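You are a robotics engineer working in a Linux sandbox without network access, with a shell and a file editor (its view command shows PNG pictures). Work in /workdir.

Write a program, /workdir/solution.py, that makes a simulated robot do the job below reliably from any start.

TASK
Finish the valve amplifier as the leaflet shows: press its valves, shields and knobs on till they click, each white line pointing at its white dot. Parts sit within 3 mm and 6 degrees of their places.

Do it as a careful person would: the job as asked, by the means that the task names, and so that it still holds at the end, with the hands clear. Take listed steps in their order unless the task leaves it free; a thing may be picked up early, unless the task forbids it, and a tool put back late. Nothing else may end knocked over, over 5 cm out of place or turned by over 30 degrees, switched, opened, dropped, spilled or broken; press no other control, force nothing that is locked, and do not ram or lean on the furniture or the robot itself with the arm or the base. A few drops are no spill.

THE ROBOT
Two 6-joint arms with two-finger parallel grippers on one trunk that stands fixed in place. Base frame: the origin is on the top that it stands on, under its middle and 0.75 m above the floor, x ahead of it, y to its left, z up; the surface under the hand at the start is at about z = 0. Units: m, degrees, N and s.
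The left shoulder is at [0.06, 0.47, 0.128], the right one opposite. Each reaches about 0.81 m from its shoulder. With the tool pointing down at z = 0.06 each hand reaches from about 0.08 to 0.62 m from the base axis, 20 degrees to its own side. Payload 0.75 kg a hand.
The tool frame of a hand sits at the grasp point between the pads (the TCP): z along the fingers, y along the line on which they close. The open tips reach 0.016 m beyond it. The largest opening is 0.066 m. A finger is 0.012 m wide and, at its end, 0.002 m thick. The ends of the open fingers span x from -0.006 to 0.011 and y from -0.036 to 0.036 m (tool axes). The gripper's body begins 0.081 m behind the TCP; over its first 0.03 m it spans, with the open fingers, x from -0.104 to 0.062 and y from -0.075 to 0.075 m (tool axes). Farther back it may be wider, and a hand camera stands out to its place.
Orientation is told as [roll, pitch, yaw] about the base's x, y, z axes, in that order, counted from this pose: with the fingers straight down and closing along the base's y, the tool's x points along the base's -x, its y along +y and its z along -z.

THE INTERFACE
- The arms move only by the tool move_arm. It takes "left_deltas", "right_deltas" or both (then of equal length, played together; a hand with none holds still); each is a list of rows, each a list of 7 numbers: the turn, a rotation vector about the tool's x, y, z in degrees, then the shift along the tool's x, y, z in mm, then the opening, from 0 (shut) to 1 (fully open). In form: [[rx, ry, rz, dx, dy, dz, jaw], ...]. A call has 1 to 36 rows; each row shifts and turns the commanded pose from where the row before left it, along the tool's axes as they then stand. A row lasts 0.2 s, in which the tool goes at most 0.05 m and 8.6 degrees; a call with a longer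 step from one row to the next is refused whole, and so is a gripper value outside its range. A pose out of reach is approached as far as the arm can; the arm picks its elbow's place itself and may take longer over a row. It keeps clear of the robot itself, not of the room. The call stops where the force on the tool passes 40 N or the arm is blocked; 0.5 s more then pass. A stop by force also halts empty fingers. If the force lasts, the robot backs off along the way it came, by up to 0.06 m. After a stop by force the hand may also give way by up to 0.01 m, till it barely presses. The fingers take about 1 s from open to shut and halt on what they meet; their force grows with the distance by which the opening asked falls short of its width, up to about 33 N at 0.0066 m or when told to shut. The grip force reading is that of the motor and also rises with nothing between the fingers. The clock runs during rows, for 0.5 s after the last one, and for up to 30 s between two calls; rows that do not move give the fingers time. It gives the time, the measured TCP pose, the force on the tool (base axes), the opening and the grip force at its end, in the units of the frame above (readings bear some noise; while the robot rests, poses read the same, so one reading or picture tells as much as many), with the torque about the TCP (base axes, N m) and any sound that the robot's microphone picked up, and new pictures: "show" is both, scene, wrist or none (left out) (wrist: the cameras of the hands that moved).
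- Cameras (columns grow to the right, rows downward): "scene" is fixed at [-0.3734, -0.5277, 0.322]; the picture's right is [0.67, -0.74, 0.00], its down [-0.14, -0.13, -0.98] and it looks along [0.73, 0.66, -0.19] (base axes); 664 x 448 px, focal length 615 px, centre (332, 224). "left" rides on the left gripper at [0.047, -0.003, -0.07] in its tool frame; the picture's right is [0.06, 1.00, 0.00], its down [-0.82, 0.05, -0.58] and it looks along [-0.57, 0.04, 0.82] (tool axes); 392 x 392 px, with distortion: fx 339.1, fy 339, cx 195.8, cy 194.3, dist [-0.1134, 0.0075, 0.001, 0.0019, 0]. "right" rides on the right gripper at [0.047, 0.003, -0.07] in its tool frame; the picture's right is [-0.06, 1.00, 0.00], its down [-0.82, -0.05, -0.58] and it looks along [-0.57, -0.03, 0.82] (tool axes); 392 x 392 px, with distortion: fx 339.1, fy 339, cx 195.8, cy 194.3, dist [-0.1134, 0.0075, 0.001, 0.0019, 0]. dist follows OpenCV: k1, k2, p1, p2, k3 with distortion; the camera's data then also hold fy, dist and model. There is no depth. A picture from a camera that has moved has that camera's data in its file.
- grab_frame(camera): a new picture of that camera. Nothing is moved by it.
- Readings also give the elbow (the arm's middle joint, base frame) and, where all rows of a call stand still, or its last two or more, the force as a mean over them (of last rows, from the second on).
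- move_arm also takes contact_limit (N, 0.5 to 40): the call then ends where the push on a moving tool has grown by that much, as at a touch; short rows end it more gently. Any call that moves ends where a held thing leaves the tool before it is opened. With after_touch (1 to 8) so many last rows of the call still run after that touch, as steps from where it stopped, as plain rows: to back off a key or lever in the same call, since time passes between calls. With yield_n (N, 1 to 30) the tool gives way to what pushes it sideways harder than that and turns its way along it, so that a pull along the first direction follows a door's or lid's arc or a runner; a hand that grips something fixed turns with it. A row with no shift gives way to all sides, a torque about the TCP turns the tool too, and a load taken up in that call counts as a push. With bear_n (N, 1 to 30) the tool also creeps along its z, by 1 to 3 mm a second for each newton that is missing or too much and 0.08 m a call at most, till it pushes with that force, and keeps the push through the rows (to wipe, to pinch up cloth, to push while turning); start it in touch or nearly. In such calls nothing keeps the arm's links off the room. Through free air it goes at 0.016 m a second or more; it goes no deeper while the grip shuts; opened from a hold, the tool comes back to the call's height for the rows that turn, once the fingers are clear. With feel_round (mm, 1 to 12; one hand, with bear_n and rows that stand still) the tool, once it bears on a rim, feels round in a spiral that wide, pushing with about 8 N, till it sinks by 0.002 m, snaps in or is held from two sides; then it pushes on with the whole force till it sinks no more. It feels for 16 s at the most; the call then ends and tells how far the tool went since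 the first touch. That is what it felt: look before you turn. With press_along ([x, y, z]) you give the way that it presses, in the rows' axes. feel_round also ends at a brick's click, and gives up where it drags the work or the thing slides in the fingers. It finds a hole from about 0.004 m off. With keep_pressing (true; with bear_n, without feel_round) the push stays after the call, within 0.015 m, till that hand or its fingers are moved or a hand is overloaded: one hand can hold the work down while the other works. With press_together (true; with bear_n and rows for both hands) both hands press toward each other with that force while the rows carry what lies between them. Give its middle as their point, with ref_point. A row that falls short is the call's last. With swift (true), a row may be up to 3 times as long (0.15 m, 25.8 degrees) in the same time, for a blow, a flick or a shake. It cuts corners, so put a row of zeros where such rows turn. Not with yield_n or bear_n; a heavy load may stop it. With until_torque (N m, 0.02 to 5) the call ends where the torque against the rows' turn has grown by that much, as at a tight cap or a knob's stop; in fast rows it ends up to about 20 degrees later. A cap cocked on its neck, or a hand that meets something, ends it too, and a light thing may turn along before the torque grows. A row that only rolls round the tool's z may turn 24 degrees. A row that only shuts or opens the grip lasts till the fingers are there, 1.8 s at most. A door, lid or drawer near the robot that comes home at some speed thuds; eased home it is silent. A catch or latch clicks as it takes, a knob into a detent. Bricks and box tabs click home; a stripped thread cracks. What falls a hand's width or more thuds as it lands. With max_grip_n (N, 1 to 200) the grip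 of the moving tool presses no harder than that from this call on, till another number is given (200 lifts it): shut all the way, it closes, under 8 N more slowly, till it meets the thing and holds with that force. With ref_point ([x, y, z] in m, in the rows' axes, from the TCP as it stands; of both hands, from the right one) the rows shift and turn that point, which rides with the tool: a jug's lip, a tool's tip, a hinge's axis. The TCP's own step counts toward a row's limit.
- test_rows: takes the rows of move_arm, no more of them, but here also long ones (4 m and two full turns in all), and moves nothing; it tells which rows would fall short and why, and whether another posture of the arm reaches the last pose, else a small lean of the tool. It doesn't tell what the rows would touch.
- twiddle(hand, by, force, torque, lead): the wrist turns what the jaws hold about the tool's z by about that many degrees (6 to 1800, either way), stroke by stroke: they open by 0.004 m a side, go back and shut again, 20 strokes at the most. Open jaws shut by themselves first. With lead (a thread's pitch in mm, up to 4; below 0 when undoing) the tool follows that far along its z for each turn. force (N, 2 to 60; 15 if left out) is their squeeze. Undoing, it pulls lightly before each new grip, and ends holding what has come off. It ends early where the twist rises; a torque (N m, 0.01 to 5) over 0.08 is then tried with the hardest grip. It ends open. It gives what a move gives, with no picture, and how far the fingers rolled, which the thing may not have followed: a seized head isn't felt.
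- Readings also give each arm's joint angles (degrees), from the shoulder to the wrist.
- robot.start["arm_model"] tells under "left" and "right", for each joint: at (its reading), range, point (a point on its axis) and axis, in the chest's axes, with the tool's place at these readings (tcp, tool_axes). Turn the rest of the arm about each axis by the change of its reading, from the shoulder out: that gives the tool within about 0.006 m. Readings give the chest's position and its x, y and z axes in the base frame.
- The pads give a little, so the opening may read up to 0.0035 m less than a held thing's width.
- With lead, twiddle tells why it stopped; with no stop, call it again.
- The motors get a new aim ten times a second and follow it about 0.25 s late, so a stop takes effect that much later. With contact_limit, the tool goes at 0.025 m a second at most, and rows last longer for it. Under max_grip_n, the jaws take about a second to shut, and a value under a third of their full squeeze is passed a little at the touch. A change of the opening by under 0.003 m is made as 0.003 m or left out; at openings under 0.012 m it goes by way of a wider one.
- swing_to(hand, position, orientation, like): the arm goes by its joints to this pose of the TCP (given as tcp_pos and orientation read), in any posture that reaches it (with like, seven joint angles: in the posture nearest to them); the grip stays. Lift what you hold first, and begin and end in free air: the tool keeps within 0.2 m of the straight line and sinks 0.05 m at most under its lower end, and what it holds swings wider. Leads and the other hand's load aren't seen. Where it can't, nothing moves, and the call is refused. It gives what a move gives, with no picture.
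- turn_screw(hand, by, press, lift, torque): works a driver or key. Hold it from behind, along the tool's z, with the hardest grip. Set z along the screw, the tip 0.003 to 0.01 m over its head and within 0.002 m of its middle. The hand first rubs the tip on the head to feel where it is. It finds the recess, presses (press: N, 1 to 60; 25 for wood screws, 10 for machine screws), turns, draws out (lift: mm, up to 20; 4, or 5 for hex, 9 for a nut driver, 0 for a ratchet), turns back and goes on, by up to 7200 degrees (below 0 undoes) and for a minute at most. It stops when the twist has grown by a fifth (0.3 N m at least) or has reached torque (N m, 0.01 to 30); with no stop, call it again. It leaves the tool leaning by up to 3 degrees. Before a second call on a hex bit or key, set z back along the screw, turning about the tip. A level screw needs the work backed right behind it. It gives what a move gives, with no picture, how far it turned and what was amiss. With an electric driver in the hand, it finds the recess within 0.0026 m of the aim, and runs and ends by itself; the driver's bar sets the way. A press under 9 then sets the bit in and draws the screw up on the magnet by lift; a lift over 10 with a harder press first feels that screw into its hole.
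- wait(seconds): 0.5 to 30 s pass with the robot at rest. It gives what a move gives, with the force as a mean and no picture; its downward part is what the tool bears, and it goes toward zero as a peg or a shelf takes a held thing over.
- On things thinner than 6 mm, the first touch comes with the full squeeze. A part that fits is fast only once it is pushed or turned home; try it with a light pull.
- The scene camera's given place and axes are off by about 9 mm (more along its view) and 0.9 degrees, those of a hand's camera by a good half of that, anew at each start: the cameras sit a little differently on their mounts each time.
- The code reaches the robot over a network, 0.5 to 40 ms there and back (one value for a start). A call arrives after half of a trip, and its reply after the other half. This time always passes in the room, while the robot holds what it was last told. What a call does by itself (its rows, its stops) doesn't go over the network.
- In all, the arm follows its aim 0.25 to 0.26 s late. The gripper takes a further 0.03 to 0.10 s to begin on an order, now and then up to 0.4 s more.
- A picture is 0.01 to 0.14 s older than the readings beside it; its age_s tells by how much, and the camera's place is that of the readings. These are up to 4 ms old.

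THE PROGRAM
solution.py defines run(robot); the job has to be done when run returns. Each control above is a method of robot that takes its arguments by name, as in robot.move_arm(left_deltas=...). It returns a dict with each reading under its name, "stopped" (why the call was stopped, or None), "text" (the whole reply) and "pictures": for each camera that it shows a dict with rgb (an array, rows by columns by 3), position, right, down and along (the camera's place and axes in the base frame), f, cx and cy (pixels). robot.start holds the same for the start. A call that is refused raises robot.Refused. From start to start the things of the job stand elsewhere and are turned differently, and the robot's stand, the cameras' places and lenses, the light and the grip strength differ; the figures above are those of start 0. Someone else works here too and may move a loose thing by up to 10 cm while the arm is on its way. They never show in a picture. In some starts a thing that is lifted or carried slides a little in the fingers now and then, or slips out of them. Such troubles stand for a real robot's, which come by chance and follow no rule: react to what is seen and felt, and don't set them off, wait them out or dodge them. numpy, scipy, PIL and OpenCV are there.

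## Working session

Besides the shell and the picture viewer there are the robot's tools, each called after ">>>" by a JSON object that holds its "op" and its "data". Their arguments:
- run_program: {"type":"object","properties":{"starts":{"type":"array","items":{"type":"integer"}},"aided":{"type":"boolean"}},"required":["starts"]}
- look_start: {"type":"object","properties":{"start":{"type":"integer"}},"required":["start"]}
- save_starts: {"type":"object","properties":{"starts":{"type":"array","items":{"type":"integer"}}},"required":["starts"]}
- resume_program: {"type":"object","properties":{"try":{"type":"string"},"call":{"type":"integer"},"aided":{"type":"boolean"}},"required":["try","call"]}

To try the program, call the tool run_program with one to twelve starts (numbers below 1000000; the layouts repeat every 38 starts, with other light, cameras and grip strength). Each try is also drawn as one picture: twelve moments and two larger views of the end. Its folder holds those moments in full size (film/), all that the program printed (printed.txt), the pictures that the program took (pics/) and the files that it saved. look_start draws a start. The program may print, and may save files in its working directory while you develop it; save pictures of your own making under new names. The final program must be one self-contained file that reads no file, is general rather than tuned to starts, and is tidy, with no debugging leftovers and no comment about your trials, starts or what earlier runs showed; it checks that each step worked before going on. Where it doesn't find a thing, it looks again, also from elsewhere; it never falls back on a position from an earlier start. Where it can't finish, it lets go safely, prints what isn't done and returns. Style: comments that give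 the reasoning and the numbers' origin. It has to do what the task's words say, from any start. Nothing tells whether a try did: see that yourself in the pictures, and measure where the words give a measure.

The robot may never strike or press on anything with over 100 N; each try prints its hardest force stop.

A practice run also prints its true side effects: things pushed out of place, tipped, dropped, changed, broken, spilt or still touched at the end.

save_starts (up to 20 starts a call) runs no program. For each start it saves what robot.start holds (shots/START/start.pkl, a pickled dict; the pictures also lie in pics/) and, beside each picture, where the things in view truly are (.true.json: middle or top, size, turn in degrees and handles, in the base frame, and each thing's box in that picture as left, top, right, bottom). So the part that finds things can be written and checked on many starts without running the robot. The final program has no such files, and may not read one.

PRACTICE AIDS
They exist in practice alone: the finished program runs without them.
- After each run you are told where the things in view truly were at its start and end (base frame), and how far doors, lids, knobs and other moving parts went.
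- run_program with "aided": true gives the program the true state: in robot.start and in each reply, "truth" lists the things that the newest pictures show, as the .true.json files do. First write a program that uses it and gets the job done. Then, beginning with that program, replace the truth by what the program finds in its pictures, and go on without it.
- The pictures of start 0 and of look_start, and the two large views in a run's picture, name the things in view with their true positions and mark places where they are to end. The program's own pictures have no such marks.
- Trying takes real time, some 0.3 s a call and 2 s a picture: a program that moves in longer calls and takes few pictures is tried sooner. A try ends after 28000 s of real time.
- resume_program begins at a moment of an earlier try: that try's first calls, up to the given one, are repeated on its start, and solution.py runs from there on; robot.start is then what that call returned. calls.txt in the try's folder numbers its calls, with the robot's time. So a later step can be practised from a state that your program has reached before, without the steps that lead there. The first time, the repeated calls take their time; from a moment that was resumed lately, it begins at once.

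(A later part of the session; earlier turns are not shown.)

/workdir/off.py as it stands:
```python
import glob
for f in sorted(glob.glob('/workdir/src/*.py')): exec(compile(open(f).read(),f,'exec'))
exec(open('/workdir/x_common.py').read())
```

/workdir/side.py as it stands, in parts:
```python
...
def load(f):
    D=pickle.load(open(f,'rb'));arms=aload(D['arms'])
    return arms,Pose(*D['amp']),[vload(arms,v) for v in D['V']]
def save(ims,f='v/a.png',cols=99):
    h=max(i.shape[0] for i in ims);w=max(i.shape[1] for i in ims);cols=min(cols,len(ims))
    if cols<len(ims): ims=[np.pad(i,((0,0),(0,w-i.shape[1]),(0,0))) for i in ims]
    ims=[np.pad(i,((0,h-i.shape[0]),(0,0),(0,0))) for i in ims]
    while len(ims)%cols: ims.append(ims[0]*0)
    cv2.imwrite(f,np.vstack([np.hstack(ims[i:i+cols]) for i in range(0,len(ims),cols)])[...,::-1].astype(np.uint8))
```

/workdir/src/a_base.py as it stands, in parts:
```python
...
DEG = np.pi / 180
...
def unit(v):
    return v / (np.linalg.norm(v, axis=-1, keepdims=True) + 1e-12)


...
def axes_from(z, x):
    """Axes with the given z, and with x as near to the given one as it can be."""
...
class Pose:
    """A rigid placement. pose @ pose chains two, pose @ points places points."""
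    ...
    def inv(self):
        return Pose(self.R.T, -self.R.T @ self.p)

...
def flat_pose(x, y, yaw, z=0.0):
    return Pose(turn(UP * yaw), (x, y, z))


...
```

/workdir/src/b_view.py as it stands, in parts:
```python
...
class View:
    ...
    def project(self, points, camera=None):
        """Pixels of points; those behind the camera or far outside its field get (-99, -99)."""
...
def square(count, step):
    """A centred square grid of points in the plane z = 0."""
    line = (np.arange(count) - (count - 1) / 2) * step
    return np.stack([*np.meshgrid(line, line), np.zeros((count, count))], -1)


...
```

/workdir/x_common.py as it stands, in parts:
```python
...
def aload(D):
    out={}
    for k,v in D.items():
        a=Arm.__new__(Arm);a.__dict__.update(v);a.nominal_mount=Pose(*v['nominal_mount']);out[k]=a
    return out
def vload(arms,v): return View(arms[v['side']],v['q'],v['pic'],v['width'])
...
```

>>> {"op": "run_program", "data": {"starts": [0,2,5,8,12,14,18,19,20,27,7,9], "aided": true}}

```text
start 0: the program ran to its end; ended at 565 s after 246 calls; force stops 0; side effects: none; picture: runs/023_start0/film.png
truly, at the start (base frame, m): valve amplifier middle [0.272, 0.054, 0.051], turned -92.0 degrees; short valve middle [0.186, 0.321, 0.015], turned 172.0 degrees; short valve middle [0.268, 0.238, 0.045], turned -95.0 degrees; tall valve middle [0.36, 0.426, 0.015], turned -106.0 degrees; tall valve middle [0.338, 0.232, 0.058], turned -95.0 degrees; valve shield middle [0.337, -0.159, 0.027], turned 156.0 degrees; valve shield middle [0.352, -0.262, 0.019], turned -90.0 degrees; pointer knob middle [0.207, -0.119, 0.017], turned -117.0 degrees; pointer knob middle [0.257, -0.117, 0.017], turned -168.0 degrees; pointer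 knob middle [0.223, -0.233, 0.017], turned -47.0 degrees; amplifier leaflet middle [0.541, -0.011, 0.133], turned -92.0 degrees; knob board middle [0.274, -0.167, 0.004], turned -86.0 degrees; valve board middle [0.306, 0.266, 0.012], turned -95.0 degrees; red plug middle [0.262, -0.291, 0.007], turned 90.0 degrees; red patch lead middle [0.391, -0.312, 0.003]; red plug middle [0.262, -0.333, 0.007], turned 90.0 degrees
truly, at the end (base frame, m): valve amplifier middle [0.272, 0.054, 0.051], turned -92.0 degrees; short valve middle [0.186, 0.321, 0.015], turned 172.0 degrees; short valve middle [0.268, 0.238, 0.045], turned -95.0 degrees; tall valve middle [0.36, 0.426, 0.015], turned -106.0 degrees; tall valve middle [0.338, 0.232, 0.058], turned -95.0 degrees; valve shield middle [0.337, -0.159, 0.027], turned 156.0 degrees; valve shield middle [0.352, -0.262, 0.019], turned -90.0 degrees; pointer knob middle [0.207, -0.119, 0.017], turned -117.0 degrees; pointer knob middle [0.257, -0.117, 0.017], turned -168.0 degrees; pointer knob middle [0.223, -0.233, 0.017], turned -47.0 degrees; synthesizer tune knob middle [0.358, -0.496, 0.064], turned to 135.0 degrees (shut 0.0, open 270.0); synthesizer speed knob middle [0.358, -0.552, 0.064], turned to 135.0 degrees (shut 0.0, open 270.0); synthesizer decay knob middle [0.358, -0.608, 0.064], turned to 135.0 degrees (shut 0.0, open 270.0); patch synthesizer middle [0.302, -0.58, 0.029], turned -90.0 degrees; orange t-shirt middle [0.385, 0.519, 0.034], its own corners (two of the hem, then the upper outer ends) [[0.464, 0.523, 0.001], [0.394, 0.511, 0.001], [0.331, 0.614, 0.001], [0.438, 0.457, 0.001]], the middle of its top edge [0.304, 0.531, 0.01], 17% lying open; green plug middle [0.262, -0.416, 0.007], turned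 90.0 degrees
truly, parts that move: synthesizer tune knob turns from 0 (shut) to 270 (open) degrees: 135 at the start, 135 to 135 on the way, 135 at the end; synthesizer speed knob turns from 0 (shut) to 270 (open) degrees: 135 at the start, 135 to 135 on the way, 135 at the end; synthesizer decay knob turns from 0 (shut) to 270 (open) degrees: 135 at the start, 135 to 135 on the way, 135 at the end
cal 18 0.44 0.76 14
survey 18
9

start 2: the program ran to its end; ended at 532 s after 239 calls; force stops 0; side effects: none; picture: runs/023_start2/film.png
truly, at the start (base frame, m): valve amplifier middle [0.313, 0.022, 0.051], turned -180.0 degrees; short valve middle [0.242, 0.382, 0.015], turned 179.0 degrees; short valve middle [0.255, 0.185, 0.02], turned -49.0 degrees; tall valve middle [0.471, 0.342, 0.015], turned 5.0 degrees; tall valve middle [0.366, 0.129, 0.015], turned 90.0 degrees; valve shield middle [0.345, -0.128, 0.046], turned -90.0 degrees; valve shield middle [0.323, -0.192, 0.027], turned 87.0 degrees; pointer knob middle [0.198, -0.164, 0.011], turned -89.0 degrees; pointer knob middle [0.283, -0.146, 0.017], turned 170.0 degrees; pointer knob middle [0.262, -0.198, 0.017], turned 89.0 degrees; knob board middle [0.295, -0.162, 0.004], turned -90.0 degrees; valve board middle [0.295, 0.265, 0.012], turned -90.0 degrees; amplifier leaflet middle [0.578, 0.03, 0.133], turned -84.0 degrees; red plug middle [0.262, -0.291, 0.007], turned 90.0 degrees; red patch lead middle [0.392, -0.312, 0.003]; green patch lead middle [0.392, -0.394, 0.003]
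truly, at the end (base frame, m): valve amplifier middle [0.313, 0.022, 0.051], turned -180.0 degrees; short valve middle [0.242, 0.382, 0.015], turned 179.0 degrees; short valve middle [0.255, 0.185, 0.02], turned -49.0 degrees; tall valve middle [0.471, 0.342, 0.015], turned 5.0 degrees; tall valve middle [0.366, 0.129, 0.015], turned 90.0 degrees; valve shield middle [0.345, -0.128, 0.046], turned -90.0 degrees; valve shield middle [0.323, -0.192, 0.027], turned 87.0 degrees; pointer knob middle [0.198, -0.164, 0.011], turned -89.0 degrees; pointer knob middle [0.283, -0.146, 0.017], turned 170.0 degrees; pointer knob middle [0.262, -0.198, 0.017], turned 89.0 degrees; synthesizer tune knob middle [0.358, -0.496, 0.064], turned to 135.0 degrees (shut 0.0, open 270.0); synthesizer speed knob middle [0.358, -0.552, 0.064], turned to 135.0 degrees (shut 0.0, open 270.0); synthesizer decay knob middle [0.358, -0.608, 0.064], turned to 135.0 degrees (shut 0.0, open 270.0); patch synthesizer middle [0.302, -0.58, 0.029], turned -90.0 degrees; green plug middle [0.262, -0.416, 0.007], turned 90.0 degrees; orange t-shirt middle [0.384, 0.519, 0.034], its own corners (two of the hem, then the upper outer ends) [[0.464, 0.523, 0.001], [0.393, 0.511, 0.001], [0.331, 0.614, 0.001], [0.438, 0.458, 0.001]], the middle of its top edge [0.304, 0.531, 0.01], 17% lying open
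truly, parts that move: synthesizer tune knob turns from 0 (shut) to 270 (open) degrees: 135 at the start, 135 to 135 on the way, 135 at the end; synthesizer speed knob turns from 0 (shut) to 270 (open) degrees: 135 at the start, 135 to 135 on the way, 135 at the end; synthesizer decay knob turns from 0 (shut) to 270 (open) degrees: 135 at the start, 135 to 135 on the way, 135 at the end
cal 17 0.36 0.66 13
survey 18
9
no view left [0.471 0.342 0.015]
no view left [0.471 0.342 0.015]
no view left [0.471 0.342 0.015]

start 5: the program ran to its end; ended at 597 s after 252 calls; force stops 0; side effects: none; picture: runs/023_start5/film.png
truly, at the start (base frame, m): valve amplifier middle [0.305, 0.05, 0.051], turned -90.0 degrees; short valve middle [0.164, 0.228, 0.015], turned 87.0 degrees; short valve middle [0.241, 0.178, 0.015], turned -87.0 degrees; tall valve middle [0.362, 0.342, 0.015], turned -120.0 degrees; tall valve middle [0.392, 0.195, 0.015], turned -61.0 degrees; valve shield middle [0.366, -0.134, 0.026], turned 115.0 degrees; valve shield middle [0.347, -0.24, 0.024], turned -157.0 degrees; pointer knob middle [0.205, -0.102, 0.013], turned -86.0 degrees; pointer knob middle [0.193, -0.219, 0.011], turned 88.0 degrees; knob board middle [0.295, -0.162, 0.004], turned -90.0 degrees; valve board middle [0.295, 0.265, 0.012], turned -90.0 degrees; red plug middle [0.262, -0.291, 0.007], turned 90.0 degrees; red patch lead middle [0.392, -0.312, 0.003]; red plug middle [0.262, -0.333, 0.007], turned 90.0 degrees; amplifier leaflet middle [0.589, 0.115, 0.133], turned -91.0 degrees; green plug middle [0.262, -0.374, 0.007], turned 90.0 degrees
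truly, at the end (base frame, m): valve amplifier middle [0.305, 0.05, 0.051], turned -90.0 degrees; short valve middle [0.241, 0.178, 0.015], turned -87.0 degrees; tall valve middle [0.362, 0.342, 0.015], turned -120.0 degrees; tall valve middle [0.392, 0.195, 0.015], turned -61.0 degrees; valve shield middle [0.366, -0.134, 0.026], turned 115.0 degrees; valve shield middle [0.347, -0.24, 0.024], turned -157.0 degrees; pointer knob middle [0.205, -0.102, 0.013], turned -86.0 degrees; pointer knob middle [0.193, -0.219, 0.011], turned 88.0 degrees; synthesizer tune knob middle [0.358, -0.496, 0.064], turned to 135.0 degrees (shut 0.0, open 270.0); synthesizer speed knob middle [0.358, -0.552, 0.064], turned to 135.0 degrees (shut 0.0, open 270.0); synthesizer decay knob middle [0.358, -0.608, 0.064], turned to 135.0 degrees (shut 0.0, open 270.0); patch synthesizer middle [0.302, -0.58, 0.029], turned -90.0 degrees; green plug middle [0.262, -0.416, 0.007], turned 90.0 degrees; orange t-shirt middle [0.384, 0.519, 0.034], its own corners (two of the hem, then the upper outer ends) [[0.464, 0.523, 0.001], [0.393, 0.511, 0.001], [0.331, 0.614, 0.001], [0.438, 0.458, 0.001]], the middle of its top edge [0.304, 0.531, 0.01], 17% lying open; green plug middle [0.262, -0.374, 0.007], turned 90.0 degrees; synthesizer level knob middle [0.358, -0.664, 0.064], turned to 135.0 degrees (shut 0.0, open 270.0)
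truly, parts that move: synthesizer tune knob turns from 0 (shut) to 270 (open) degrees: 135 at the start, 135 to 135 on the way, 135 at the end; synthesizer speed knob turns from 0 (shut) to 270 (open) degrees: 135 at the start, 135 to 135 on the way, 135 at the end; synthesizer decay knob turns from 0 (shut) to 270 (open) degrees: 135 at the start, 135 to 135 on the way, 135 at the end; synthesizer level knob turns from 0 (shut) to 270 (open) degrees: 135 at the start, 135 to 135 on the way, 135 at the end
cal 18 0.44 2.17 14
survey 19
9

start 8: the program crashed; ended at 9 s after 4 calls; force stops 0; side effects: none; picture: runs/023_start8/film.png
truly, at the start (base frame, m): valve amplifier middle [0.305, 0.15, 0.051], turned -90.0 degrees; short valve middle [0.204, 0.403, 0.015], turned 172.0 degrees; short valve middle [0.285, 0.286, 0.038], turned 165.0 degrees; tall valve middle [0.329, 0.531, 0.015], turned -92.0 degrees; tall valve middle [0.379, 0.29, 0.015], turned -65.0 degrees; valve shield middle [0.388, -0.051, 0.024], turned 60.0 degrees; valve shield middle [0.343, -0.109, 0.046], turned -93.0 degrees; pointer knob middle [0.242, -0.03, 0.017], turned -93.0 degrees; pointer knob middle [0.293, 0.015, 0.011], turned -12.0 degrees; pointer knob middle [0.247, -0.075, 0.017], turned 5.0 degrees; synthesizer speed knob middle [0.358, -0.452, 0.064], turned to 135.0 degrees (shut 0.0, open 270.0); synthesizer decay knob middle [0.358, -0.508, 0.064], turned to 135.0 degrees (shut 0.0, open 270.0); synthesizer tune knob middle [0.358, -0.396, 0.064], turned to 135.0 degrees (shut 0.0, open 270.0); synthesizer level knob middle [0.358, -0.564, 0.064], turned to 135.0 degrees (shut 0.0, open 270.0); patch synthesizer middle [0.302, -0.48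, 0.029], turned -90.0 degrees; green patch lead middle [0.391, -0.295, 0.003]
truly, at the end (base frame, m): valve amplifier middle [0.305, 0.15, 0.051], turned -90.0 degrees; short valve middle [0.204, 0.403, 0.015], turned 172.0 degrees; short valve middle [0.285, 0.286, 0.038], turned 165.0 degrees; tall valve middle [0.329, 0.531, 0.015], turned -92.0 degrees; tall valve middle [0.379, 0.29, 0.015], turned -65.0 degrees; valve shield middle [0.388, -0.051, 0.024], turned 60.0 degrees; valve shield middle [0.343, -0.109, 0.046], turned -93.0 degrees; pointer knob middle [0.242, -0.03, 0.017], turned -93.0 degrees; pointer knob middle [0.293, 0.015, 0.011], turned -12.0 degrees; pointer knob middle [0.247, -0.075, 0.017], turned 5.0 degrees; synthesizer speed knob middle [0.358, -0.452, 0.064], turned to 135.0 degrees (shut 0.0, open 270.0); synthesizer decay knob middle [0.358, -0.508, 0.064], turned to 135.0 degrees (shut 0.0, open 270.0); synthesizer tune knob middle [0.358, -0.396, 0.064], turned to 135.0 degrees (shut 0.0, open 270.0); synthesizer level knob middle [0.358, -0.564, 0.064], turned to 135.0 degrees (shut 0.0, open 270.0); patch synthesizer middle [0.302, -0.48, 0.029], turned -90.0 degrees; knob board middle [0.295, -0.073, 0.004], turned -93.0 degrees
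truly, parts that move: synthesizer speed knob turns from 0 (shut) to 270 (open) degrees: 135 at the start, 135 to 135 on the way, 135 at the end; synthesizer decay knob turns from 0 (shut) to 270 (open) degrees: 135 at the start, 135 to 135 on the way, 135 at the end; synthesizer tune knob turns from 0 (shut) to 270 (open) degrees: 135 at the start, 135 to 135 on the way, 135 at the end; synthesizer level knob turns from 0 (shut) to 270 (open) degrees: 135 at the start, 135 to 135 on the way, 135 at the end
Traceback (most recent call last):
  File "solution.py", line 731, in run
    v=shot(d,sc,arm,(0.3,0.05,0.05),(.3,.36),(0,25),lambda u,q:u[2],rng);amp=search_amp(v);amp=flat_pose(*amp.p[:2],yaw_of(amp))
                                                                                                          ^^^^^
AttributeError: 'NoneType' object has no attribute 'p'

start 12: the program ran to its end; ended at 589 s after 253 calls; force stops 0; side effects: none; picture: runs/023_start12/film.png
truly, at the start (base frame, m): valve amplifier middle [0.305, -0.05, 0.051], turned -90.0 degrees; short valve middle [0.26, 0.196, 0.045], turned -90.0 degrees; short valve middle [0.301, 0.085, 0.038], turned 148.0 degrees; tall valve middle [0.33, 0.196, 0.058], turned -90.0 degrees; tall valve middle [0.373, 0.08, 0.015], turned -84.0 degrees; valve shield middle [0.355, -0.251, 0.027], turned -153.0 degrees; valve shield middle [0.358, -0.371, 0.019], turned -82.0 degrees; pointer knob middle [0.245, -0.209, 0.017], turned -37.0 degrees; pointer knob middle [0.295, -0.279, 0.017], turned -85.0 degrees; pointer knob middle [0.237, -0.322, 0.017], turned -53.0 degrees; valve board middle [0.295, 0.165, 0.012], turned -90.0 degrees; knob board middle [0.313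, -0.258, 0.004], turned -88.0 degrees; amplifier leaflet middle [0.553, -0.109, 0.133], turned -83.0 degrees; red plug middle [0.262, -0.391, 0.007], turned 90.0 degrees; red plug middle [0.262, -0.433, 0.007], turned 90.0 degrees; red patch lead middle [0.391, -0.412, 0.003]
truly, at the end (base frame, m): valve amplifier middle [0.305, -0.05, 0.051], turned -90.0 degrees; short valve middle [0.26, 0.196, 0.045], turned -90.0 degrees; short valve middle [0.301, 0.085, 0.038], turned 148.0 degrees; tall valve middle [0.33, 0.196, 0.058], turned -90.0 degrees; tall valve middle [0.373, 0.08, 0.015], turned -84.0 degrees; valve shield middle [0.355, -0.251, 0.027], turned -153.0 degrees; valve shield middle [0.358, -0.371, 0.019], turned -82.0 degrees; pointer knob middle [0.245, -0.209, 0.017], turned -37.0 degrees; pointer knob middle [0.295, -0.279, 0.017], turned -85.0 degrees; pointer knob middle [0.237, -0.322, 0.017], turned -53.0 degrees; synthesizer tune knob middle [0.358, -0.596, 0.064], turned to 135.0 degrees (shut 0.0, open 270.0); green plug middle [0.262, -0.474, 0.007], turned 90.0 degrees; red plug middle [0.262, -0.433, 0.007], turned 90.0 degrees; green plug middle [0.262, -0.516, 0.007], turned 90.0 degrees; orange t-shirt middle [0.385, 0.419, 0.034], its own corners (two of the hem, then the upper outer ends) [[0.464, 0.423, 0.001], [0.394, 0.411, 0.001], [0.331, 0.514, 0.001], [0.438, 0.357, 0.001]], the middle of its top edge [0.304, 0.431, 0.01], 17% lying open; red plug middle [0.262, -0.391, 0.007], turned 90.0 degrees
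truly, parts that move: synthesizer tune knob turns from 0 (shut) to 270 (open) degrees: 135 at the start, 135 to 135 on the way, 135 at the end; synthesizer speed knob turns from 0 (shut) to 270 (open) degrees: 135 at the start, 135 to 135 on the way, 135 at the end
cal 18 0.6 1.09 15
survey 20
9

start 14: the program ran to its end; ended at 515 s after 237 calls; force stops 0; side effects: none; picture: runs/023_start14/film.png
truly, at the start (base frame, m): valve amplifier middle [0.305, 0.05, 0.051], turned -90.0 degrees; short valve middle [0.232, 0.359, 0.015], turned 106.0 degrees; short valve middle [0.247, 0.18, 0.015], turned -102.0 degrees; tall valve middle [0.33, 0.296, 0.058], turned -90.0 degrees; tall valve middle [0.33, 0.234, 0.058], turned -90.0 degrees; valve shield middle [0.345, -0.128, 0.046], turned -90.0 degrees; valve shield middle [0.47, -0.243, 0.019], turned 162.0 degrees; pointer knob middle [0.257, -0.107, 0.017], turned -29.0 degrees; pointer knob middle [0.302, -0.086, 0.013], turned 79.0 degrees; pointer knob middle [0.246, -0.158, 0.017], turned -11.0 degrees; valve board middle [0.295, 0.265, 0.012], turned -90.0 degrees; amplifier leaflet middle [0.542, 0.157, 0.133], turned -98.0 degrees; knob board middle [0.295, -0.162, 0.004], turned -90.0 degrees; red plug middle [0.262, -0.291, 0.007], turned 90.0 degrees; red plug middle [0.262, -0.333, 0.007], turned 90.0 degrees; red patch lead middle [0.392, -0.312, 0.003]
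truly, at the end (base frame, m): valve amplifier middle [0.305, 0.05, 0.051], turned -90.0 degrees; short valve middle [0.232, 0.359, 0.015], turned 106.0 degrees; short valve middle [0.247, 0.18, 0.015], turned -102.0 degrees; tall valve middle [0.33, 0.296, 0.058], turned -90.0 degrees; tall valve middle [0.33, 0.234, 0.058], turned -90.0 degrees; valve shield middle [0.345, -0.128, 0.046], turned -90.0 degrees; valve shield middle [0.47, -0.243, 0.019], turned 162.0 degrees; pointer knob middle [0.257, -0.107, 0.017], turned -29.0 degrees; pointer knob middle [0.302, -0.086, 0.013], turned 79.0 degrees; pointer knob middle [0.246, -0.158, 0.017], turned -11.0 degrees; synthesizer tune knob middle [0.358, -0.496, 0.064], turned to 135.0 degrees (shut 0.0, open 270.0); synthesizer speed knob middle [0.358, -0.552, 0.064], turned to 135.0 degrees (shut 0.0, open 270.0); synthesizer decay knob middle [0.358, -0.608, 0.064], turned to 135.0 degrees (shut 0.0, open 270.0); patch synthesizer middle [0.302, -0.58, 0.029], turned -90.0 degrees; orange t-shirt middle [0.384, 0.519, 0.034], its own corners (two of the hem, then the upper outer ends) [[0.464, 0.523, 0.001], [0.393, 0.511, 0.001], [0.331, 0.614, 0.001], [0.438, 0.458, 0.001]], the middle of its top edge [0.304, 0.531, 0.01], 17% lying open; green plug middle [0.262, -0.416, 0.007], turned 90.0 degrees
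truly, parts that move: synthesizer tune knob turns from 0 (shut) to 270 (open) degrees: 135 at the start, 135 to 135 on the way, 135 at the end; synthesizer speed knob turns from 0 (shut) to 270 (open) degrees: 135 at the start, 135 to 135 on the way, 135 at the end; synthesizer decay knob turns from 0 (shut) to 270 (open) degrees: 135 at the start, 135 to 135 on the way, 135 at the end
cal 18 0.35 0.72 13
survey 18
9
no view right [ 0.47  -0.243  0.019]
no view right [ 0.47  -0.243  0.019]
no view right [ 0.47  -0.243  0.019]

start 18: the program ran to its end; ended at 545 s after 245 calls; force stops 0; side effects: none; picture: runs/023_start18/film.png
truly, at the start (base frame, m): valve amplifier middle [0.355, 0.032, 0.051], turned -89.0 degrees; short valve middle [0.239, 0.384, 0.015], turned 9.0 degrees; short valve middle [0.198, 0.152, 0.015], turned 80.0 degrees; tall valve middle [0.366, 0.373, 0.015], turned 177.0 degrees; tall valve middle [0.307, 0.173, 0.042], turned -64.0 degrees; valve shield middle [0.34, -0.143, 0.046], turned -97.0 degrees; valve shield middle [0.348, -0.212, 0.026], turned -166.0 degrees; pointer knob middle [0.237, -0.124, 0.017], turned -97.0 degrees; pointer knob middle [0.284, -0.13, 0.017], turned 86.0 degrees; pointer knob middle [0.207, -0.225, 0.017], turned -24.0 degrees; valve board middle [0.295, 0.265, 0.012], turned -90.0 degrees; knob board middle [0.287, -0.171, 0.004], turned -97.0 degrees; amplifier leaflet middle [0.584, 0.083, 0.133], turned -85.0 degrees; red plug middle [0.262, -0.291, 0.007], turned 90.0 degrees; red patch lead middle [0.392, -0.312, 0.003]; red plug middle [0.262, -0.333, 0.007], turned 90.0 degrees
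truly, at the end (base frame, m): valve amplifier middle [0.355, 0.032, 0.051], turned -89.0 degrees; short valve middle [0.239, 0.384, 0.015], turned 9.0 degrees; short valve middle [0.198, 0.152, 0.015], turned 80.0 degrees; tall valve middle [0.366, 0.373, 0.015], turned 177.0 degrees; tall valve middle [0.307, 0.173, 0.042], turned -64.0 degrees; valve shield middle [0.34, -0.143, 0.046], turned -97.0 degrees; valve shield middle [0.348, -0.212, 0.026], turned -166.0 degrees; pointer knob middle [0.237, -0.124, 0.017], turned -97.0 degrees; pointer knob middle [0.284, -0.13, 0.017], turned 86.0 degrees; pointer knob middle [0.207, -0.225, 0.017], turned -24.0 degrees; synthesizer tune knob middle [0.358, -0.496, 0.064], turned to 135.0 degrees (shut 0.0, open 270.0); synthesizer speed knob middle [0.358, -0.552, 0.064], turned to 135.0 degrees (shut 0.0, open 270.0); synthesizer decay knob middle [0.358, -0.608, 0.064], turned to 135.0 degrees (shut 0.0, open 270.0); patch synthesizer middle [0.302, -0.58, 0.029], turned -90.0 degrees; orange t-shirt middle [0.384, 0.519, 0.034], its own corners (two of the hem, then the upper outer ends) [[0.464, 0.523, 0.001], [0.393, 0.511, 0.001], [0.331, 0.614, 0.001], [0.438, 0.458, 0.001]], the middle of its top edge [0.304, 0.531, 0.01], 17% lying open; green plug middle [0.262, -0.416, 0.007], turned 90.0 degrees
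truly, parts that move: synthesizer tune knob turns from 0 (shut) to 270 (open) degrees: 135 at the start, 135 to 135 on the way, 135 at the end; synthesizer decay knob turns from 0 (shut) to 270 (open) degrees: 135 at the start, 135 to 135 on the way, 135 at the end; synthesizer speed knob turns from 0 (shut) to 270 (open) degrees: 135 at the start, 135 to 135 on the way, 135 at the end
cal 18 0.41 0.88 17
survey 22
9

start 19: the program ran to its end; ended at 600 s after 249 calls; force stops 0; side effects: none; picture: runs/023_start19/film.png
truly, at the start (base frame, m): valve amplifier middle [0.305, -0.05, 0.051], turned -90.0 degrees; short valve middle [0.125, 0.306, 0.015], turned 133.0 degrees; short valve middle [0.26, 0.134, 0.045], turned -90.0 degrees; tall valve middle [0.377, 0.19, 0.048], turned -180.0 degrees; tall valve middle [0.457, 0.108, 0.015], turned 174.0 degrees; valve shield middle [0.305, -0.207, 0.026], turned 167.0 degrees; valve shield middle [0.353, -0.304, 0.026], turned -158.0 degrees; pointer knob middle [0.24, -0.222, 0.017], turned -90.0 degrees; pointer knob middle [0.274, -0.277, 0.017], turned 16.0 degrees; pointer knob middle [0.223, -0.336, 0.013], turned 16.0 degrees; valve board middle [0.295, 0.165, 0.012], turned -90.0 degrees; knob board middle [0.295, -0.262, 0.004], turned -90.0 degrees; red plug middle [0.262, -0.391, 0.007], turned 90.0 degrees; amplifier leaflet middle [0.542, -0.128, 0.133], turned -95.0 degrees; red patch lead middle [0.391, -0.412, 0.003]; red plug middle [0.262, -0.433, 0.007], turned 90.0 degrees
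truly, at the end (base frame, m): valve amplifier middle [0.305, -0.05, 0.051], turned -90.0 degrees; short valve middle [0.125, 0.306, 0.015], turned 133.0 degrees; short valve middle [0.26, 0.134, 0.045], turned -90.0 degrees; tall valve middle [0.377, 0.19, 0.048], turned -180.0 degrees; tall valve middle [0.457, 0.108, 0.015], turned 174.0 degrees; valve shield middle [0.305, -0.207, 0.026], turned 167.0 degrees; valve shield middle [0.353, -0.304, 0.026], turned -158.0 degrees; pointer knob middle [0.24, -0.222, 0.017], turned -90.0 degrees; pointer knob middle [0.274, -0.277, 0.017], turned 16.0 degrees; pointer knob middle [0.223, -0.336, 0.013], turned 16.0 degrees; synthesizer tune knob middle [0.358, -0.596, 0.064], turned to 135.0 degrees (shut 0.0, open 270.0); green plug middle [0.262, -0.474, 0.007], turned 90.0 degrees; orange t-shirt middle [0.385, 0.419, 0.034], its own corners (two of the hem, then the upper outer ends) [[0.464, 0.423, 0.001], [0.394, 0.411, 0.001], [0.331, 0.514, 0.001], [0.438, 0.357, 0.001]], the middle of its top edge [0.304, 0.431, 0.01], 17% lying open; red plug middle [0.262, -0.433, 0.007], turned 90.0 degrees; green plug middle [0.262, -0.516, 0.007], turned 90.0 degrees; red plug middle [0.262, -0.391, 0.007], turned 90.0 degrees
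truly, parts that move: synthesizer tune knob turns from 0 (shut) to 270 (open) degrees: 135 at the start, 135 to 135 on the way, 135 at the end; synthesizer speed knob turns from 0 (shut) to 270 (open) degrees: 135 at the start, 135 to 135 on the way, 135 at the end
cal 18 0.37 0.73 14
survey 19
9

start 20: the program ran to its end; ended at 570 s after 245 calls; force stops 0; side effects: none; picture: runs/023_start20/film.png
truly, at the start (base frame, m): valve amplifier middle [0.311, 0.041, 0.051], turned -89.0 degrees; short valve middle [0.26, 0.296, 0.045], turned -90.0 degrees; short valve middle [0.277, 0.182, 0.033], turned -141.0 degrees; tall valve middle [0.33, 0.296, 0.058], turned -90.0 degrees; tall valve middle [0.451, 0.208, 0.015], turned 170.0 degrees; valve shield middle [0.378, -0.122, 0.026], turned 107.0 degrees; valve shield middle [0.339, -0.236, 0.019], turned -94.0 degrees; pointer knob middle [0.248, -0.113, 0.017], turned -91.0 degrees; pointer knob middle [0.291, -0.153, 0.017], turned -91.0 degrees; pointer knob middle [0.238, -0.169, 0.017], turned 146.0 degrees; valve board middle [0.295, 0.265, 0.012], turned -90.0 degrees; knob board middle [0.303, -0.153, 0.004], turned -91.0 degrees; amplifier leaflet middle [0.564, 0.072, 0.133], turned -92.0 degrees; red plug middle [0.262, -0.291, 0.007], turned 90.0 degrees; red patch lead middle [0.392, -0.312, 0.003]; red plug middle [0.262, -0.333, 0.007], turned 90.0 degrees
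truly, at the end (base frame, m): valve amplifier middle [0.311, 0.041, 0.051], turned -89.0 degrees; short valve middle [0.26, 0.296, 0.045], turned -90.0 degrees; short valve middle [0.277, 0.182, 0.033], turned -141.0 degrees; tall valve middle [0.33, 0.296, 0.058], turned -90.0 degrees; tall valve middle [0.451, 0.208, 0.015], turned 170.0 degrees; valve shield middle [0.378, -0.122, 0.026], turned 107.0 degrees; valve shield middle [0.339, -0.236, 0.019], turned -94.0 degrees; pointer knob middle [0.248, -0.113, 0.017], turned -91.0 degrees; pointer knob middle [0.291, -0.153, 0.017], turned -91.0 degrees; pointer knob middle [0.238, -0.169, 0.017], turned 146.0 degrees; synthesizer tune knob middle [0.358, -0.496, 0.064], turned to 135.0 degrees (shut 0.0, open 270.0); synthesizer speed knob middle [0.358, -0.552, 0.064], turned to 135.0 degrees (shut 0.0, open 270.0); synthesizer decay knob middle [0.358, -0.608, 0.064], turned to 135.0 degrees (shut 0.0, open 270.0); orange t-shirt middle [0.384, 0.519, 0.034], its own corners (two of the hem, then the upper outer ends) [[0.464, 0.523, 0.001], [0.393, 0.511, 0.001], [0.331, 0.614, 0.001], [0.438, 0.458, 0.001]], the middle of its top edge [0.304, 0.531, 0.01], 17% lying open; patch synthesizer middle [0.302, -0.58, 0.029], turned -90.0 degrees; green plug middle [0.262, -0.416, 0.007], turned 90.0 degrees
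truly, parts that move: synthesizer tune knob turns from 0 (shut) to 270 (open) degrees: 135 at the start, 135 to 135 on the way, 135 at the end; synthesizer speed knob turns from 0 (shut) to 270 (open) degrees: 135 at the start, 135 to 135 on the way, 135 at the end; synthesizer decay knob turns from 0 (shut) to 270 (open) degrees: 135 at the start, 135 to 135 on the way, 135 at the end
cal 18 0.41 1.01 15
survey 19
9

start 27: the program ran to its end; ended at 542 s after 239 calls; force stops 0; side effects: none; picture: runs/023_start27/film.png
truly, at the start (base frame, m): valve amplifier middle [0.305, -0.05, 0.051], turned -90.0 degrees; short valve middle [0.153, 0.218, 0.015], turned 8.0 degrees; short valve middle [0.268, 0.086, 0.015], turned -91.0 degrees; tall valve middle [0.412, 0.245, 0.015], turned 101.0 degrees; tall valve middle [0.505, 0.138, 0.015], turned 5.0 degrees; valve shield middle [0.328, -0.24, 0.027], turned 162.0 degrees; valve shield middle [0.345, -0.334, 0.026], turned -102.0 degrees; pointer knob middle [0.274, -0.232, 0.017], turned 161.0 degrees; pointer knob middle [0.303, -0.186, 0.013], turned 13.0 degrees; valve board middle [0.295, 0.165, 0.012], turned -90.0 degrees; knob board middle [0.292, -0.26, 0.004], turned -93.0 degrees; amplifier leaflet middle [0.548, -0.136, 0.133], turned -88.0 degrees; red plug middle [0.262, -0.391, 0.007], turned 90.0 degrees; red patch lead middle [0.392, -0.412, 0.003]; red plug middle [0.262, -0.433, 0.007], turned 90.0 degrees; green plug middle [0.262, -0.474, 0.007], turned 90.0 degrees
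truly, at the end (base frame, m): valve amplifier middle [0.305, -0.05, 0.051], turned -90.0 degrees; short valve middle [0.153, 0.218, 0.015], turned 8.0 degrees; short valve middle [0.268, 0.086, 0.015], turned -91.0 degrees; tall valve middle [0.412, 0.245, 0.015], turned 101.0 degrees; tall valve middle [0.505, 0.138, 0.015], turned 5.0 degrees; valve shield middle [0.328, -0.24, 0.027], turned 162.0 degrees; valve shield middle [0.345, -0.334, 0.026], turned -102.0 degrees; pointer knob middle [0.274, -0.232, 0.017], turned 161.0 degrees; pointer knob middle [0.303, -0.186, 0.013], turned 13.0 degrees; pointer knob middle [0.22, -0.317, 0.017], turned 5.0 degrees; synthesizer tune knob middle [0.358, -0.596, 0.064], turned to 135.0 degrees (shut 0.0, open 270.0); green plug middle [0.262, -0.474, 0.007], turned 90.0 degrees; red plug middle [0.262, -0.433, 0.007], turned 90.0 degrees; green plug middle [0.262, -0.516, 0.007], turned 90.0 degrees; orange t-shirt middle [0.384, 0.419, 0.034], its own corners (two of the hem, then the upper outer ends) [[0.464, 0.423, 0.001], [0.393, 0.411, 0.001], [0.331, 0.514, 0.001], [0.438, 0.358, 0.001]], the middle of its top edge [0.304, 0.431, 0.01], 17% lying open; red plug middle [0.262, -0.391, 0.007], turned 90.0 degrees
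truly, parts that move: synthesizer tune knob turns from 0 (shut) to 270 (open) degrees: 135 at the start, 135 to 135 on the way, 135 at the end; synthesizer speed knob turns from 0 (shut) to 270 (open) degrees: 135 at the start, 135 to 135 on the way, 135 at the end
cal 18 0.36 0.62 13
survey 18
9
no view left [0.505 0.138 0.015]
no view left [0.505 0.138 0.015]
no view left [0.505 0.138 0.015]
no view left [0.505 0.138 0.015]

start 7: the program ran to its end; ended at 599 s after 252 calls; force stops 0; side effects: none; picture: runs/023_start7/film.png
truly, at the start (base frame, m): valve amplifier middle [0.272, 0.005, 0.051], turned -4.0 degrees; short valve middle [0.288, 0.294, 0.015], turned 72.0 degrees; short valve middle [0.265, 0.114, 0.015], turned -94.0 degrees; tall valve middle [0.33, 0.246, 0.058], turned -90.0 degrees; tall valve middle [0.345, 0.124, 0.015], turned -120.0 degrees; valve shield middle [0.365, -0.115, 0.018], turned 94.0 degrees; valve shield middle [0.388, -0.291, 0.019], turned -92.0 degrees; pointer knob middle [0.212, -0.134, 0.011], turned 9.0 degrees; pointer knob middle [0.279, -0.156, 0.017], turned 11.0 degrees; pointer knob middle [0.219, -0.255, 0.017], turned 105.0 degrees; knob board middle [0.292, -0.214, 0.004], turned -86.0 degrees; valve board middle [0.295, 0.215, 0.012], turned -90.0 degrees; amplifier leaflet middle [0.558, 0.12, 0.133], turned -98.0 degrees; red plug middle [0.262, -0.341, 0.007], turned 90.0 degrees; red patch lead middle [0.391, -0.362, 0.003]; red plug middle [0.262, -0.383, 0.007], turned 90.0 degrees
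truly, at the end (base frame, m): valve amplifier middle [0.272, 0.005, 0.051], turned -4.0 degrees; short valve middle [0.288, 0.294, 0.015], turned 72.0 degrees; short valve middle [0.265, 0.114, 0.015], turned -94.0 degrees; tall valve middle [0.33, 0.246, 0.058], turned -90.0 degrees; tall valve middle [0.345, 0.124, 0.015], turned -120.0 degrees; valve shield middle [0.365, -0.115, 0.018], turned 94.0 degrees; valve shield middle [0.388, -0.291, 0.019], turned -92.0 degrees; pointer knob middle [0.212, -0.134, 0.011], turned 9.0 degrees; pointer knob middle [0.279, -0.156, 0.017], turned 11.0 degrees; pointer knob middle [0.219, -0.255, 0.017], turned 105.0 degrees; synthesizer tune knob middle [0.358, -0.546, 0.064], turned to 135.0 degrees (shut 0.0, open 270.0); synthesizer speed knob middle [0.358, -0.602, 0.064], turned to 135.0 degrees (shut 0.0, open 270.0); orange t-shirt middle [0.385, 0.469, 0.034], its own corners (two of the hem, then the upper outer ends) [[0.464, 0.473, 0.001], [0.394, 0.461, 0.001], [0.331, 0.564, 0.001], [0.438, 0.407, 0.001]], the middle of its top edge [0.304, 0.481, 0.01], 17% lying open; green plug middle [0.262, -0.466, 0.007], turned 90.0 degrees; green plug middle [0.262, -0.424, 0.007], turned 90.0 degrees; red plug middle [0.262, -0.383, 0.007], turned 90.0 degrees
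truly, parts that move: synthesizer tune knob turns from 0 (shut) to 270 (open) degrees: 135 at the start, 135 to 135 on the way, 135 at the end; synthesizer speed knob turns from 0 (shut) to 270 (open) degrees: 135 at the start, 135 to 135 on the way, 135 at the end
cal 18 0.36 1.25 14
survey 19
9

start 9: the program ran to its end; ended at 574 s after 249 calls; force stops 0; side effects: none; picture: runs/023_start9/film.png
truly, at the start (base frame, m): valve amplifier middle [0.321, 0.062, 0.051], turned 86.0 degrees; short valve middle [0.143, 0.353, 0.015], turned -15.0 degrees; short valve middle [0.26, 0.234, 0.045], turned -90.0 degrees; tall valve middle [0.397, 0.289, 0.015], turned -8.0 degrees; tall valve middle [0.33, 0.234, 0.058], turned -90.0 degrees; valve shield middle [0.352, -0.119, 0.046], turned -79.0 degrees; valve shield middle [0.371, -0.248, 0.018], turned -106.0 degrees; pointer knob middle [0.23, -0.161, 0.017], turned 154.0 degrees; pointer knob middle [0.309, -0.131, 0.017], turned 7.0 degrees; pointer knob middle [0.208, -0.236, 0.009], turned 21.0 degrees; valve board middle [0.295, 0.265, 0.012], turned -90.0 degrees; knob board middle [0.31, -0.162, 0.004], turned -79.0 degrees; amplifier leaflet middle [0.571, -0.039, 0.133], turned -88.0 degrees; red plug middle [0.262, -0.291, 0.007], turned 90.0 degrees; red patch lead middle [0.392, -0.312, 0.003]; red plug middle [0.262, -0.333, 0.007], turned 90.0 degrees
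truly, at the end (base frame, m): valve amplifier middle [0.321, 0.062, 0.051], turned 86.0 degrees; short valve middle [0.143, 0.353, 0.015], turned -15.0 degrees; short valve middle [0.26, 0.234, 0.045], turned -90.0 degrees; tall valve middle [0.397, 0.289, 0.015], turned -8.0 degrees; tall valve middle [0.33, 0.234, 0.058], turned -90.0 degrees; valve shield middle [0.352, -0.119, 0.046], turned -79.0 degrees; valve shield middle [0.371, -0.248, 0.018], turned -106.0 degrees; pointer knob middle [0.23, -0.161, 0.017], turned 154.0 degrees; pointer knob middle [0.309, -0.131, 0.017], turned 7.0 degrees; pointer knob middle [0.208, -0.236, 0.009], turned 21.0 degrees; synthesizer tune knob middle [0.358, -0.496, 0.064], turned to 135.0 degrees (shut 0.0, open 270.0); synthesizer speed knob middle [0.358, -0.552, 0.064], turned to 135.0 degrees (shut 0.0, open 270.0); synthesizer decay knob middle [0.358, -0.608, 0.064], turned to 135.0 degrees (shut 0.0, open 270.0); patch synthesizer middle [0.302, -0.58, 0.029], turned -90.0 degrees; orange t-shirt middle [0.384, 0.519, 0.034], its own corners (two of the hem, then the upper outer ends) [[0.464, 0.523, 0.001], [0.393, 0.511, 0.001], [0.331, 0.614, 0.001], [0.438, 0.458, 0.001]], the middle of its top edge [0.304, 0.531, 0.01], 17% lying open; green plug middle [0.262, -0.416, 0.007], turned 90.0 degrees
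truly, parts that move: synthesizer speed knob turns from 0 (shut) to 270 (open) degrees: 135 at the start, 135 to 135 on the way, 135 at the end; synthesizer decay knob turns from 0 (shut) to 270 (open) degrees: 135 at the start, 135 to 135 on the way, 135 at the end; synthesizer level knob turns from 0 (shut) to 270 (open) degrees: 135 at the start, 135 to 135 on the way, 135 at the end; synthesizer tune knob turns from 0 (shut) to 270 (open) degrees: 135 at the start, 135 to 135 on the way, 135 at the end
cal 18 0.33 0.55 14
survey 18
9
```

```bash
cd /workdir
cat > dat.py <<'E'
exec(open('side.py').read())
FILES={int(f.split('start')[1].split('/')[0]):f for f in sorted(glob.glob('runs/02[23]_start*/data.pkl'))}
def data(s):
    D=pickle.load(open(FILES[s],'rb'));arms=aload(D['arms']);amp=Pose(*D['amp']);V=[]
    for v in D['V']:
        w=vload(arms,v);w.tag=v['tag'];V.append(w)
    t=[t for t in D['truth'] if t['name']=='valve amplifier'][0]
    G=amp@flat_pose(*t['centre'][:2],t['yaw']*DEG).inv()
    for t in D['truth']+D['P']: t['c']=G@np.array(t['centre']) if 'centre' in t else None
    return arms,amp,V,D['P'],D['truth']
def crop(v,p,half=0.06,n=240):
    z=unit(p-v.camera.p);R=axes_from(z,v.camera.R[:,0]);g=p+square(n,2*half/n)@R.T
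    return np.clip(cv2.remap(v.rgb,v.project(g).astype(np.float32),None,cv2.INTER_CUBIC),0,255).astype(np.uint8)
E
python3 - <<'E'
exec(open('dat.py').read())
ims=[]
for s,names in ((5,('short valve','tall valve')),(9,('tall valve',)),(18,('tall valve',))):
    arms,amp,V,P,T=data(s)
    for i,t in enumerate(P):
        if t['name'] in names:
            ims+=[crop(v,t['c'],0.055,230) for v in V if v.tag==i][:3]
save(ims,cols=6)
E
```

```text
(no output)
```

View /workdir/v/a.png

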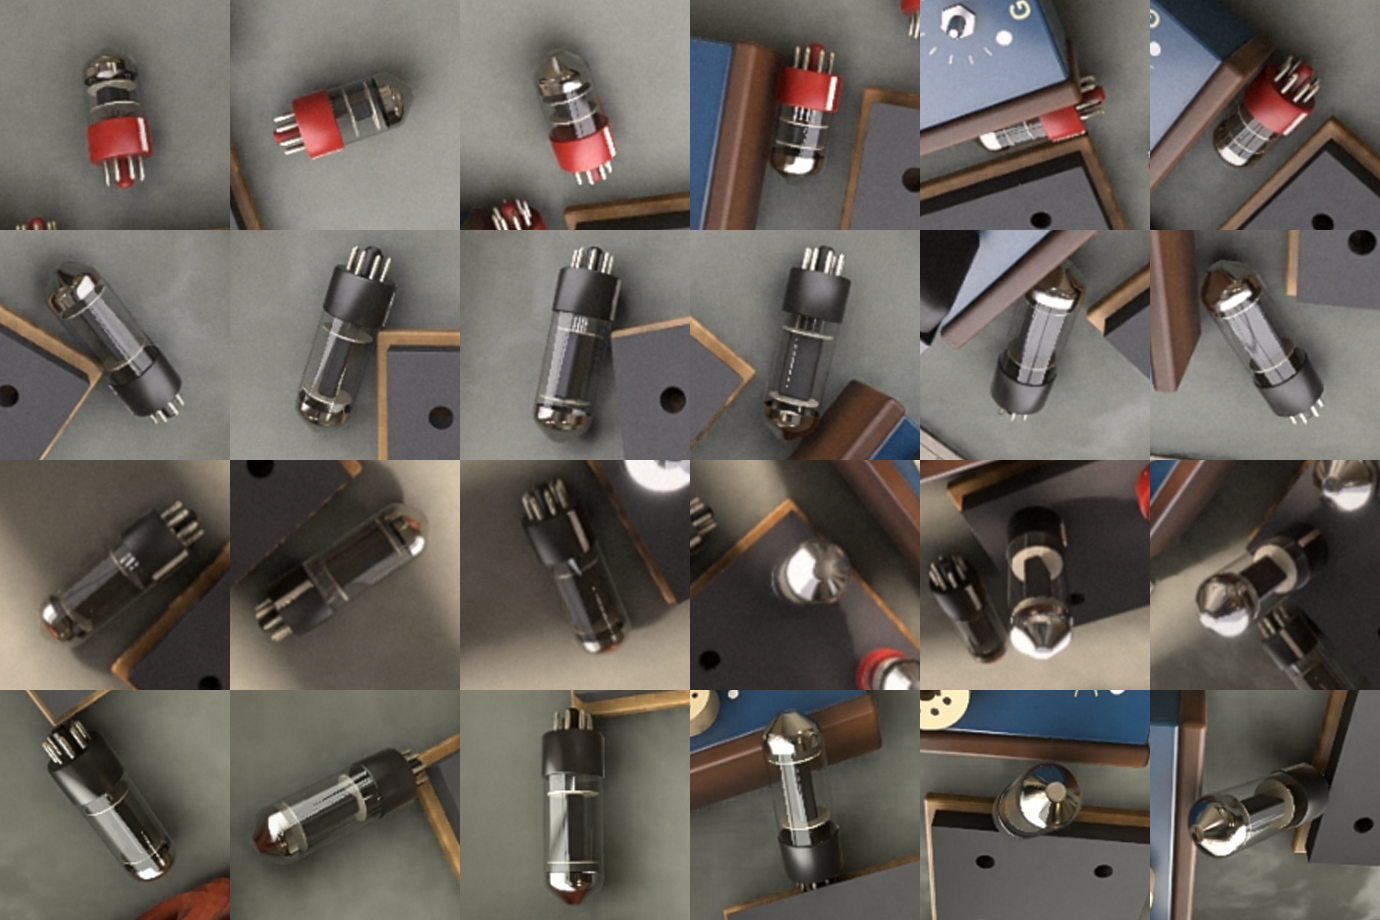

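```bash
cd /workdir && python3 - <<'E'
exec(open('dat.py').read())
ims=[]
for s,names in ((5,('valve shield','pointer knob')),(9,('valve shield',)),(18,('valve shield',))):
    arms,amp,V,P,T=data(s)
    for i,t in enumerate(P):
        if t['name'] in names:
            ims+=[crop(v,t['c'],0.055 if 'sh' in t['name'] else 0.03,230) for v in V if v.tag==i][:3]
save(ims[:30],cols=6)
E
```

```text
(no output)
```

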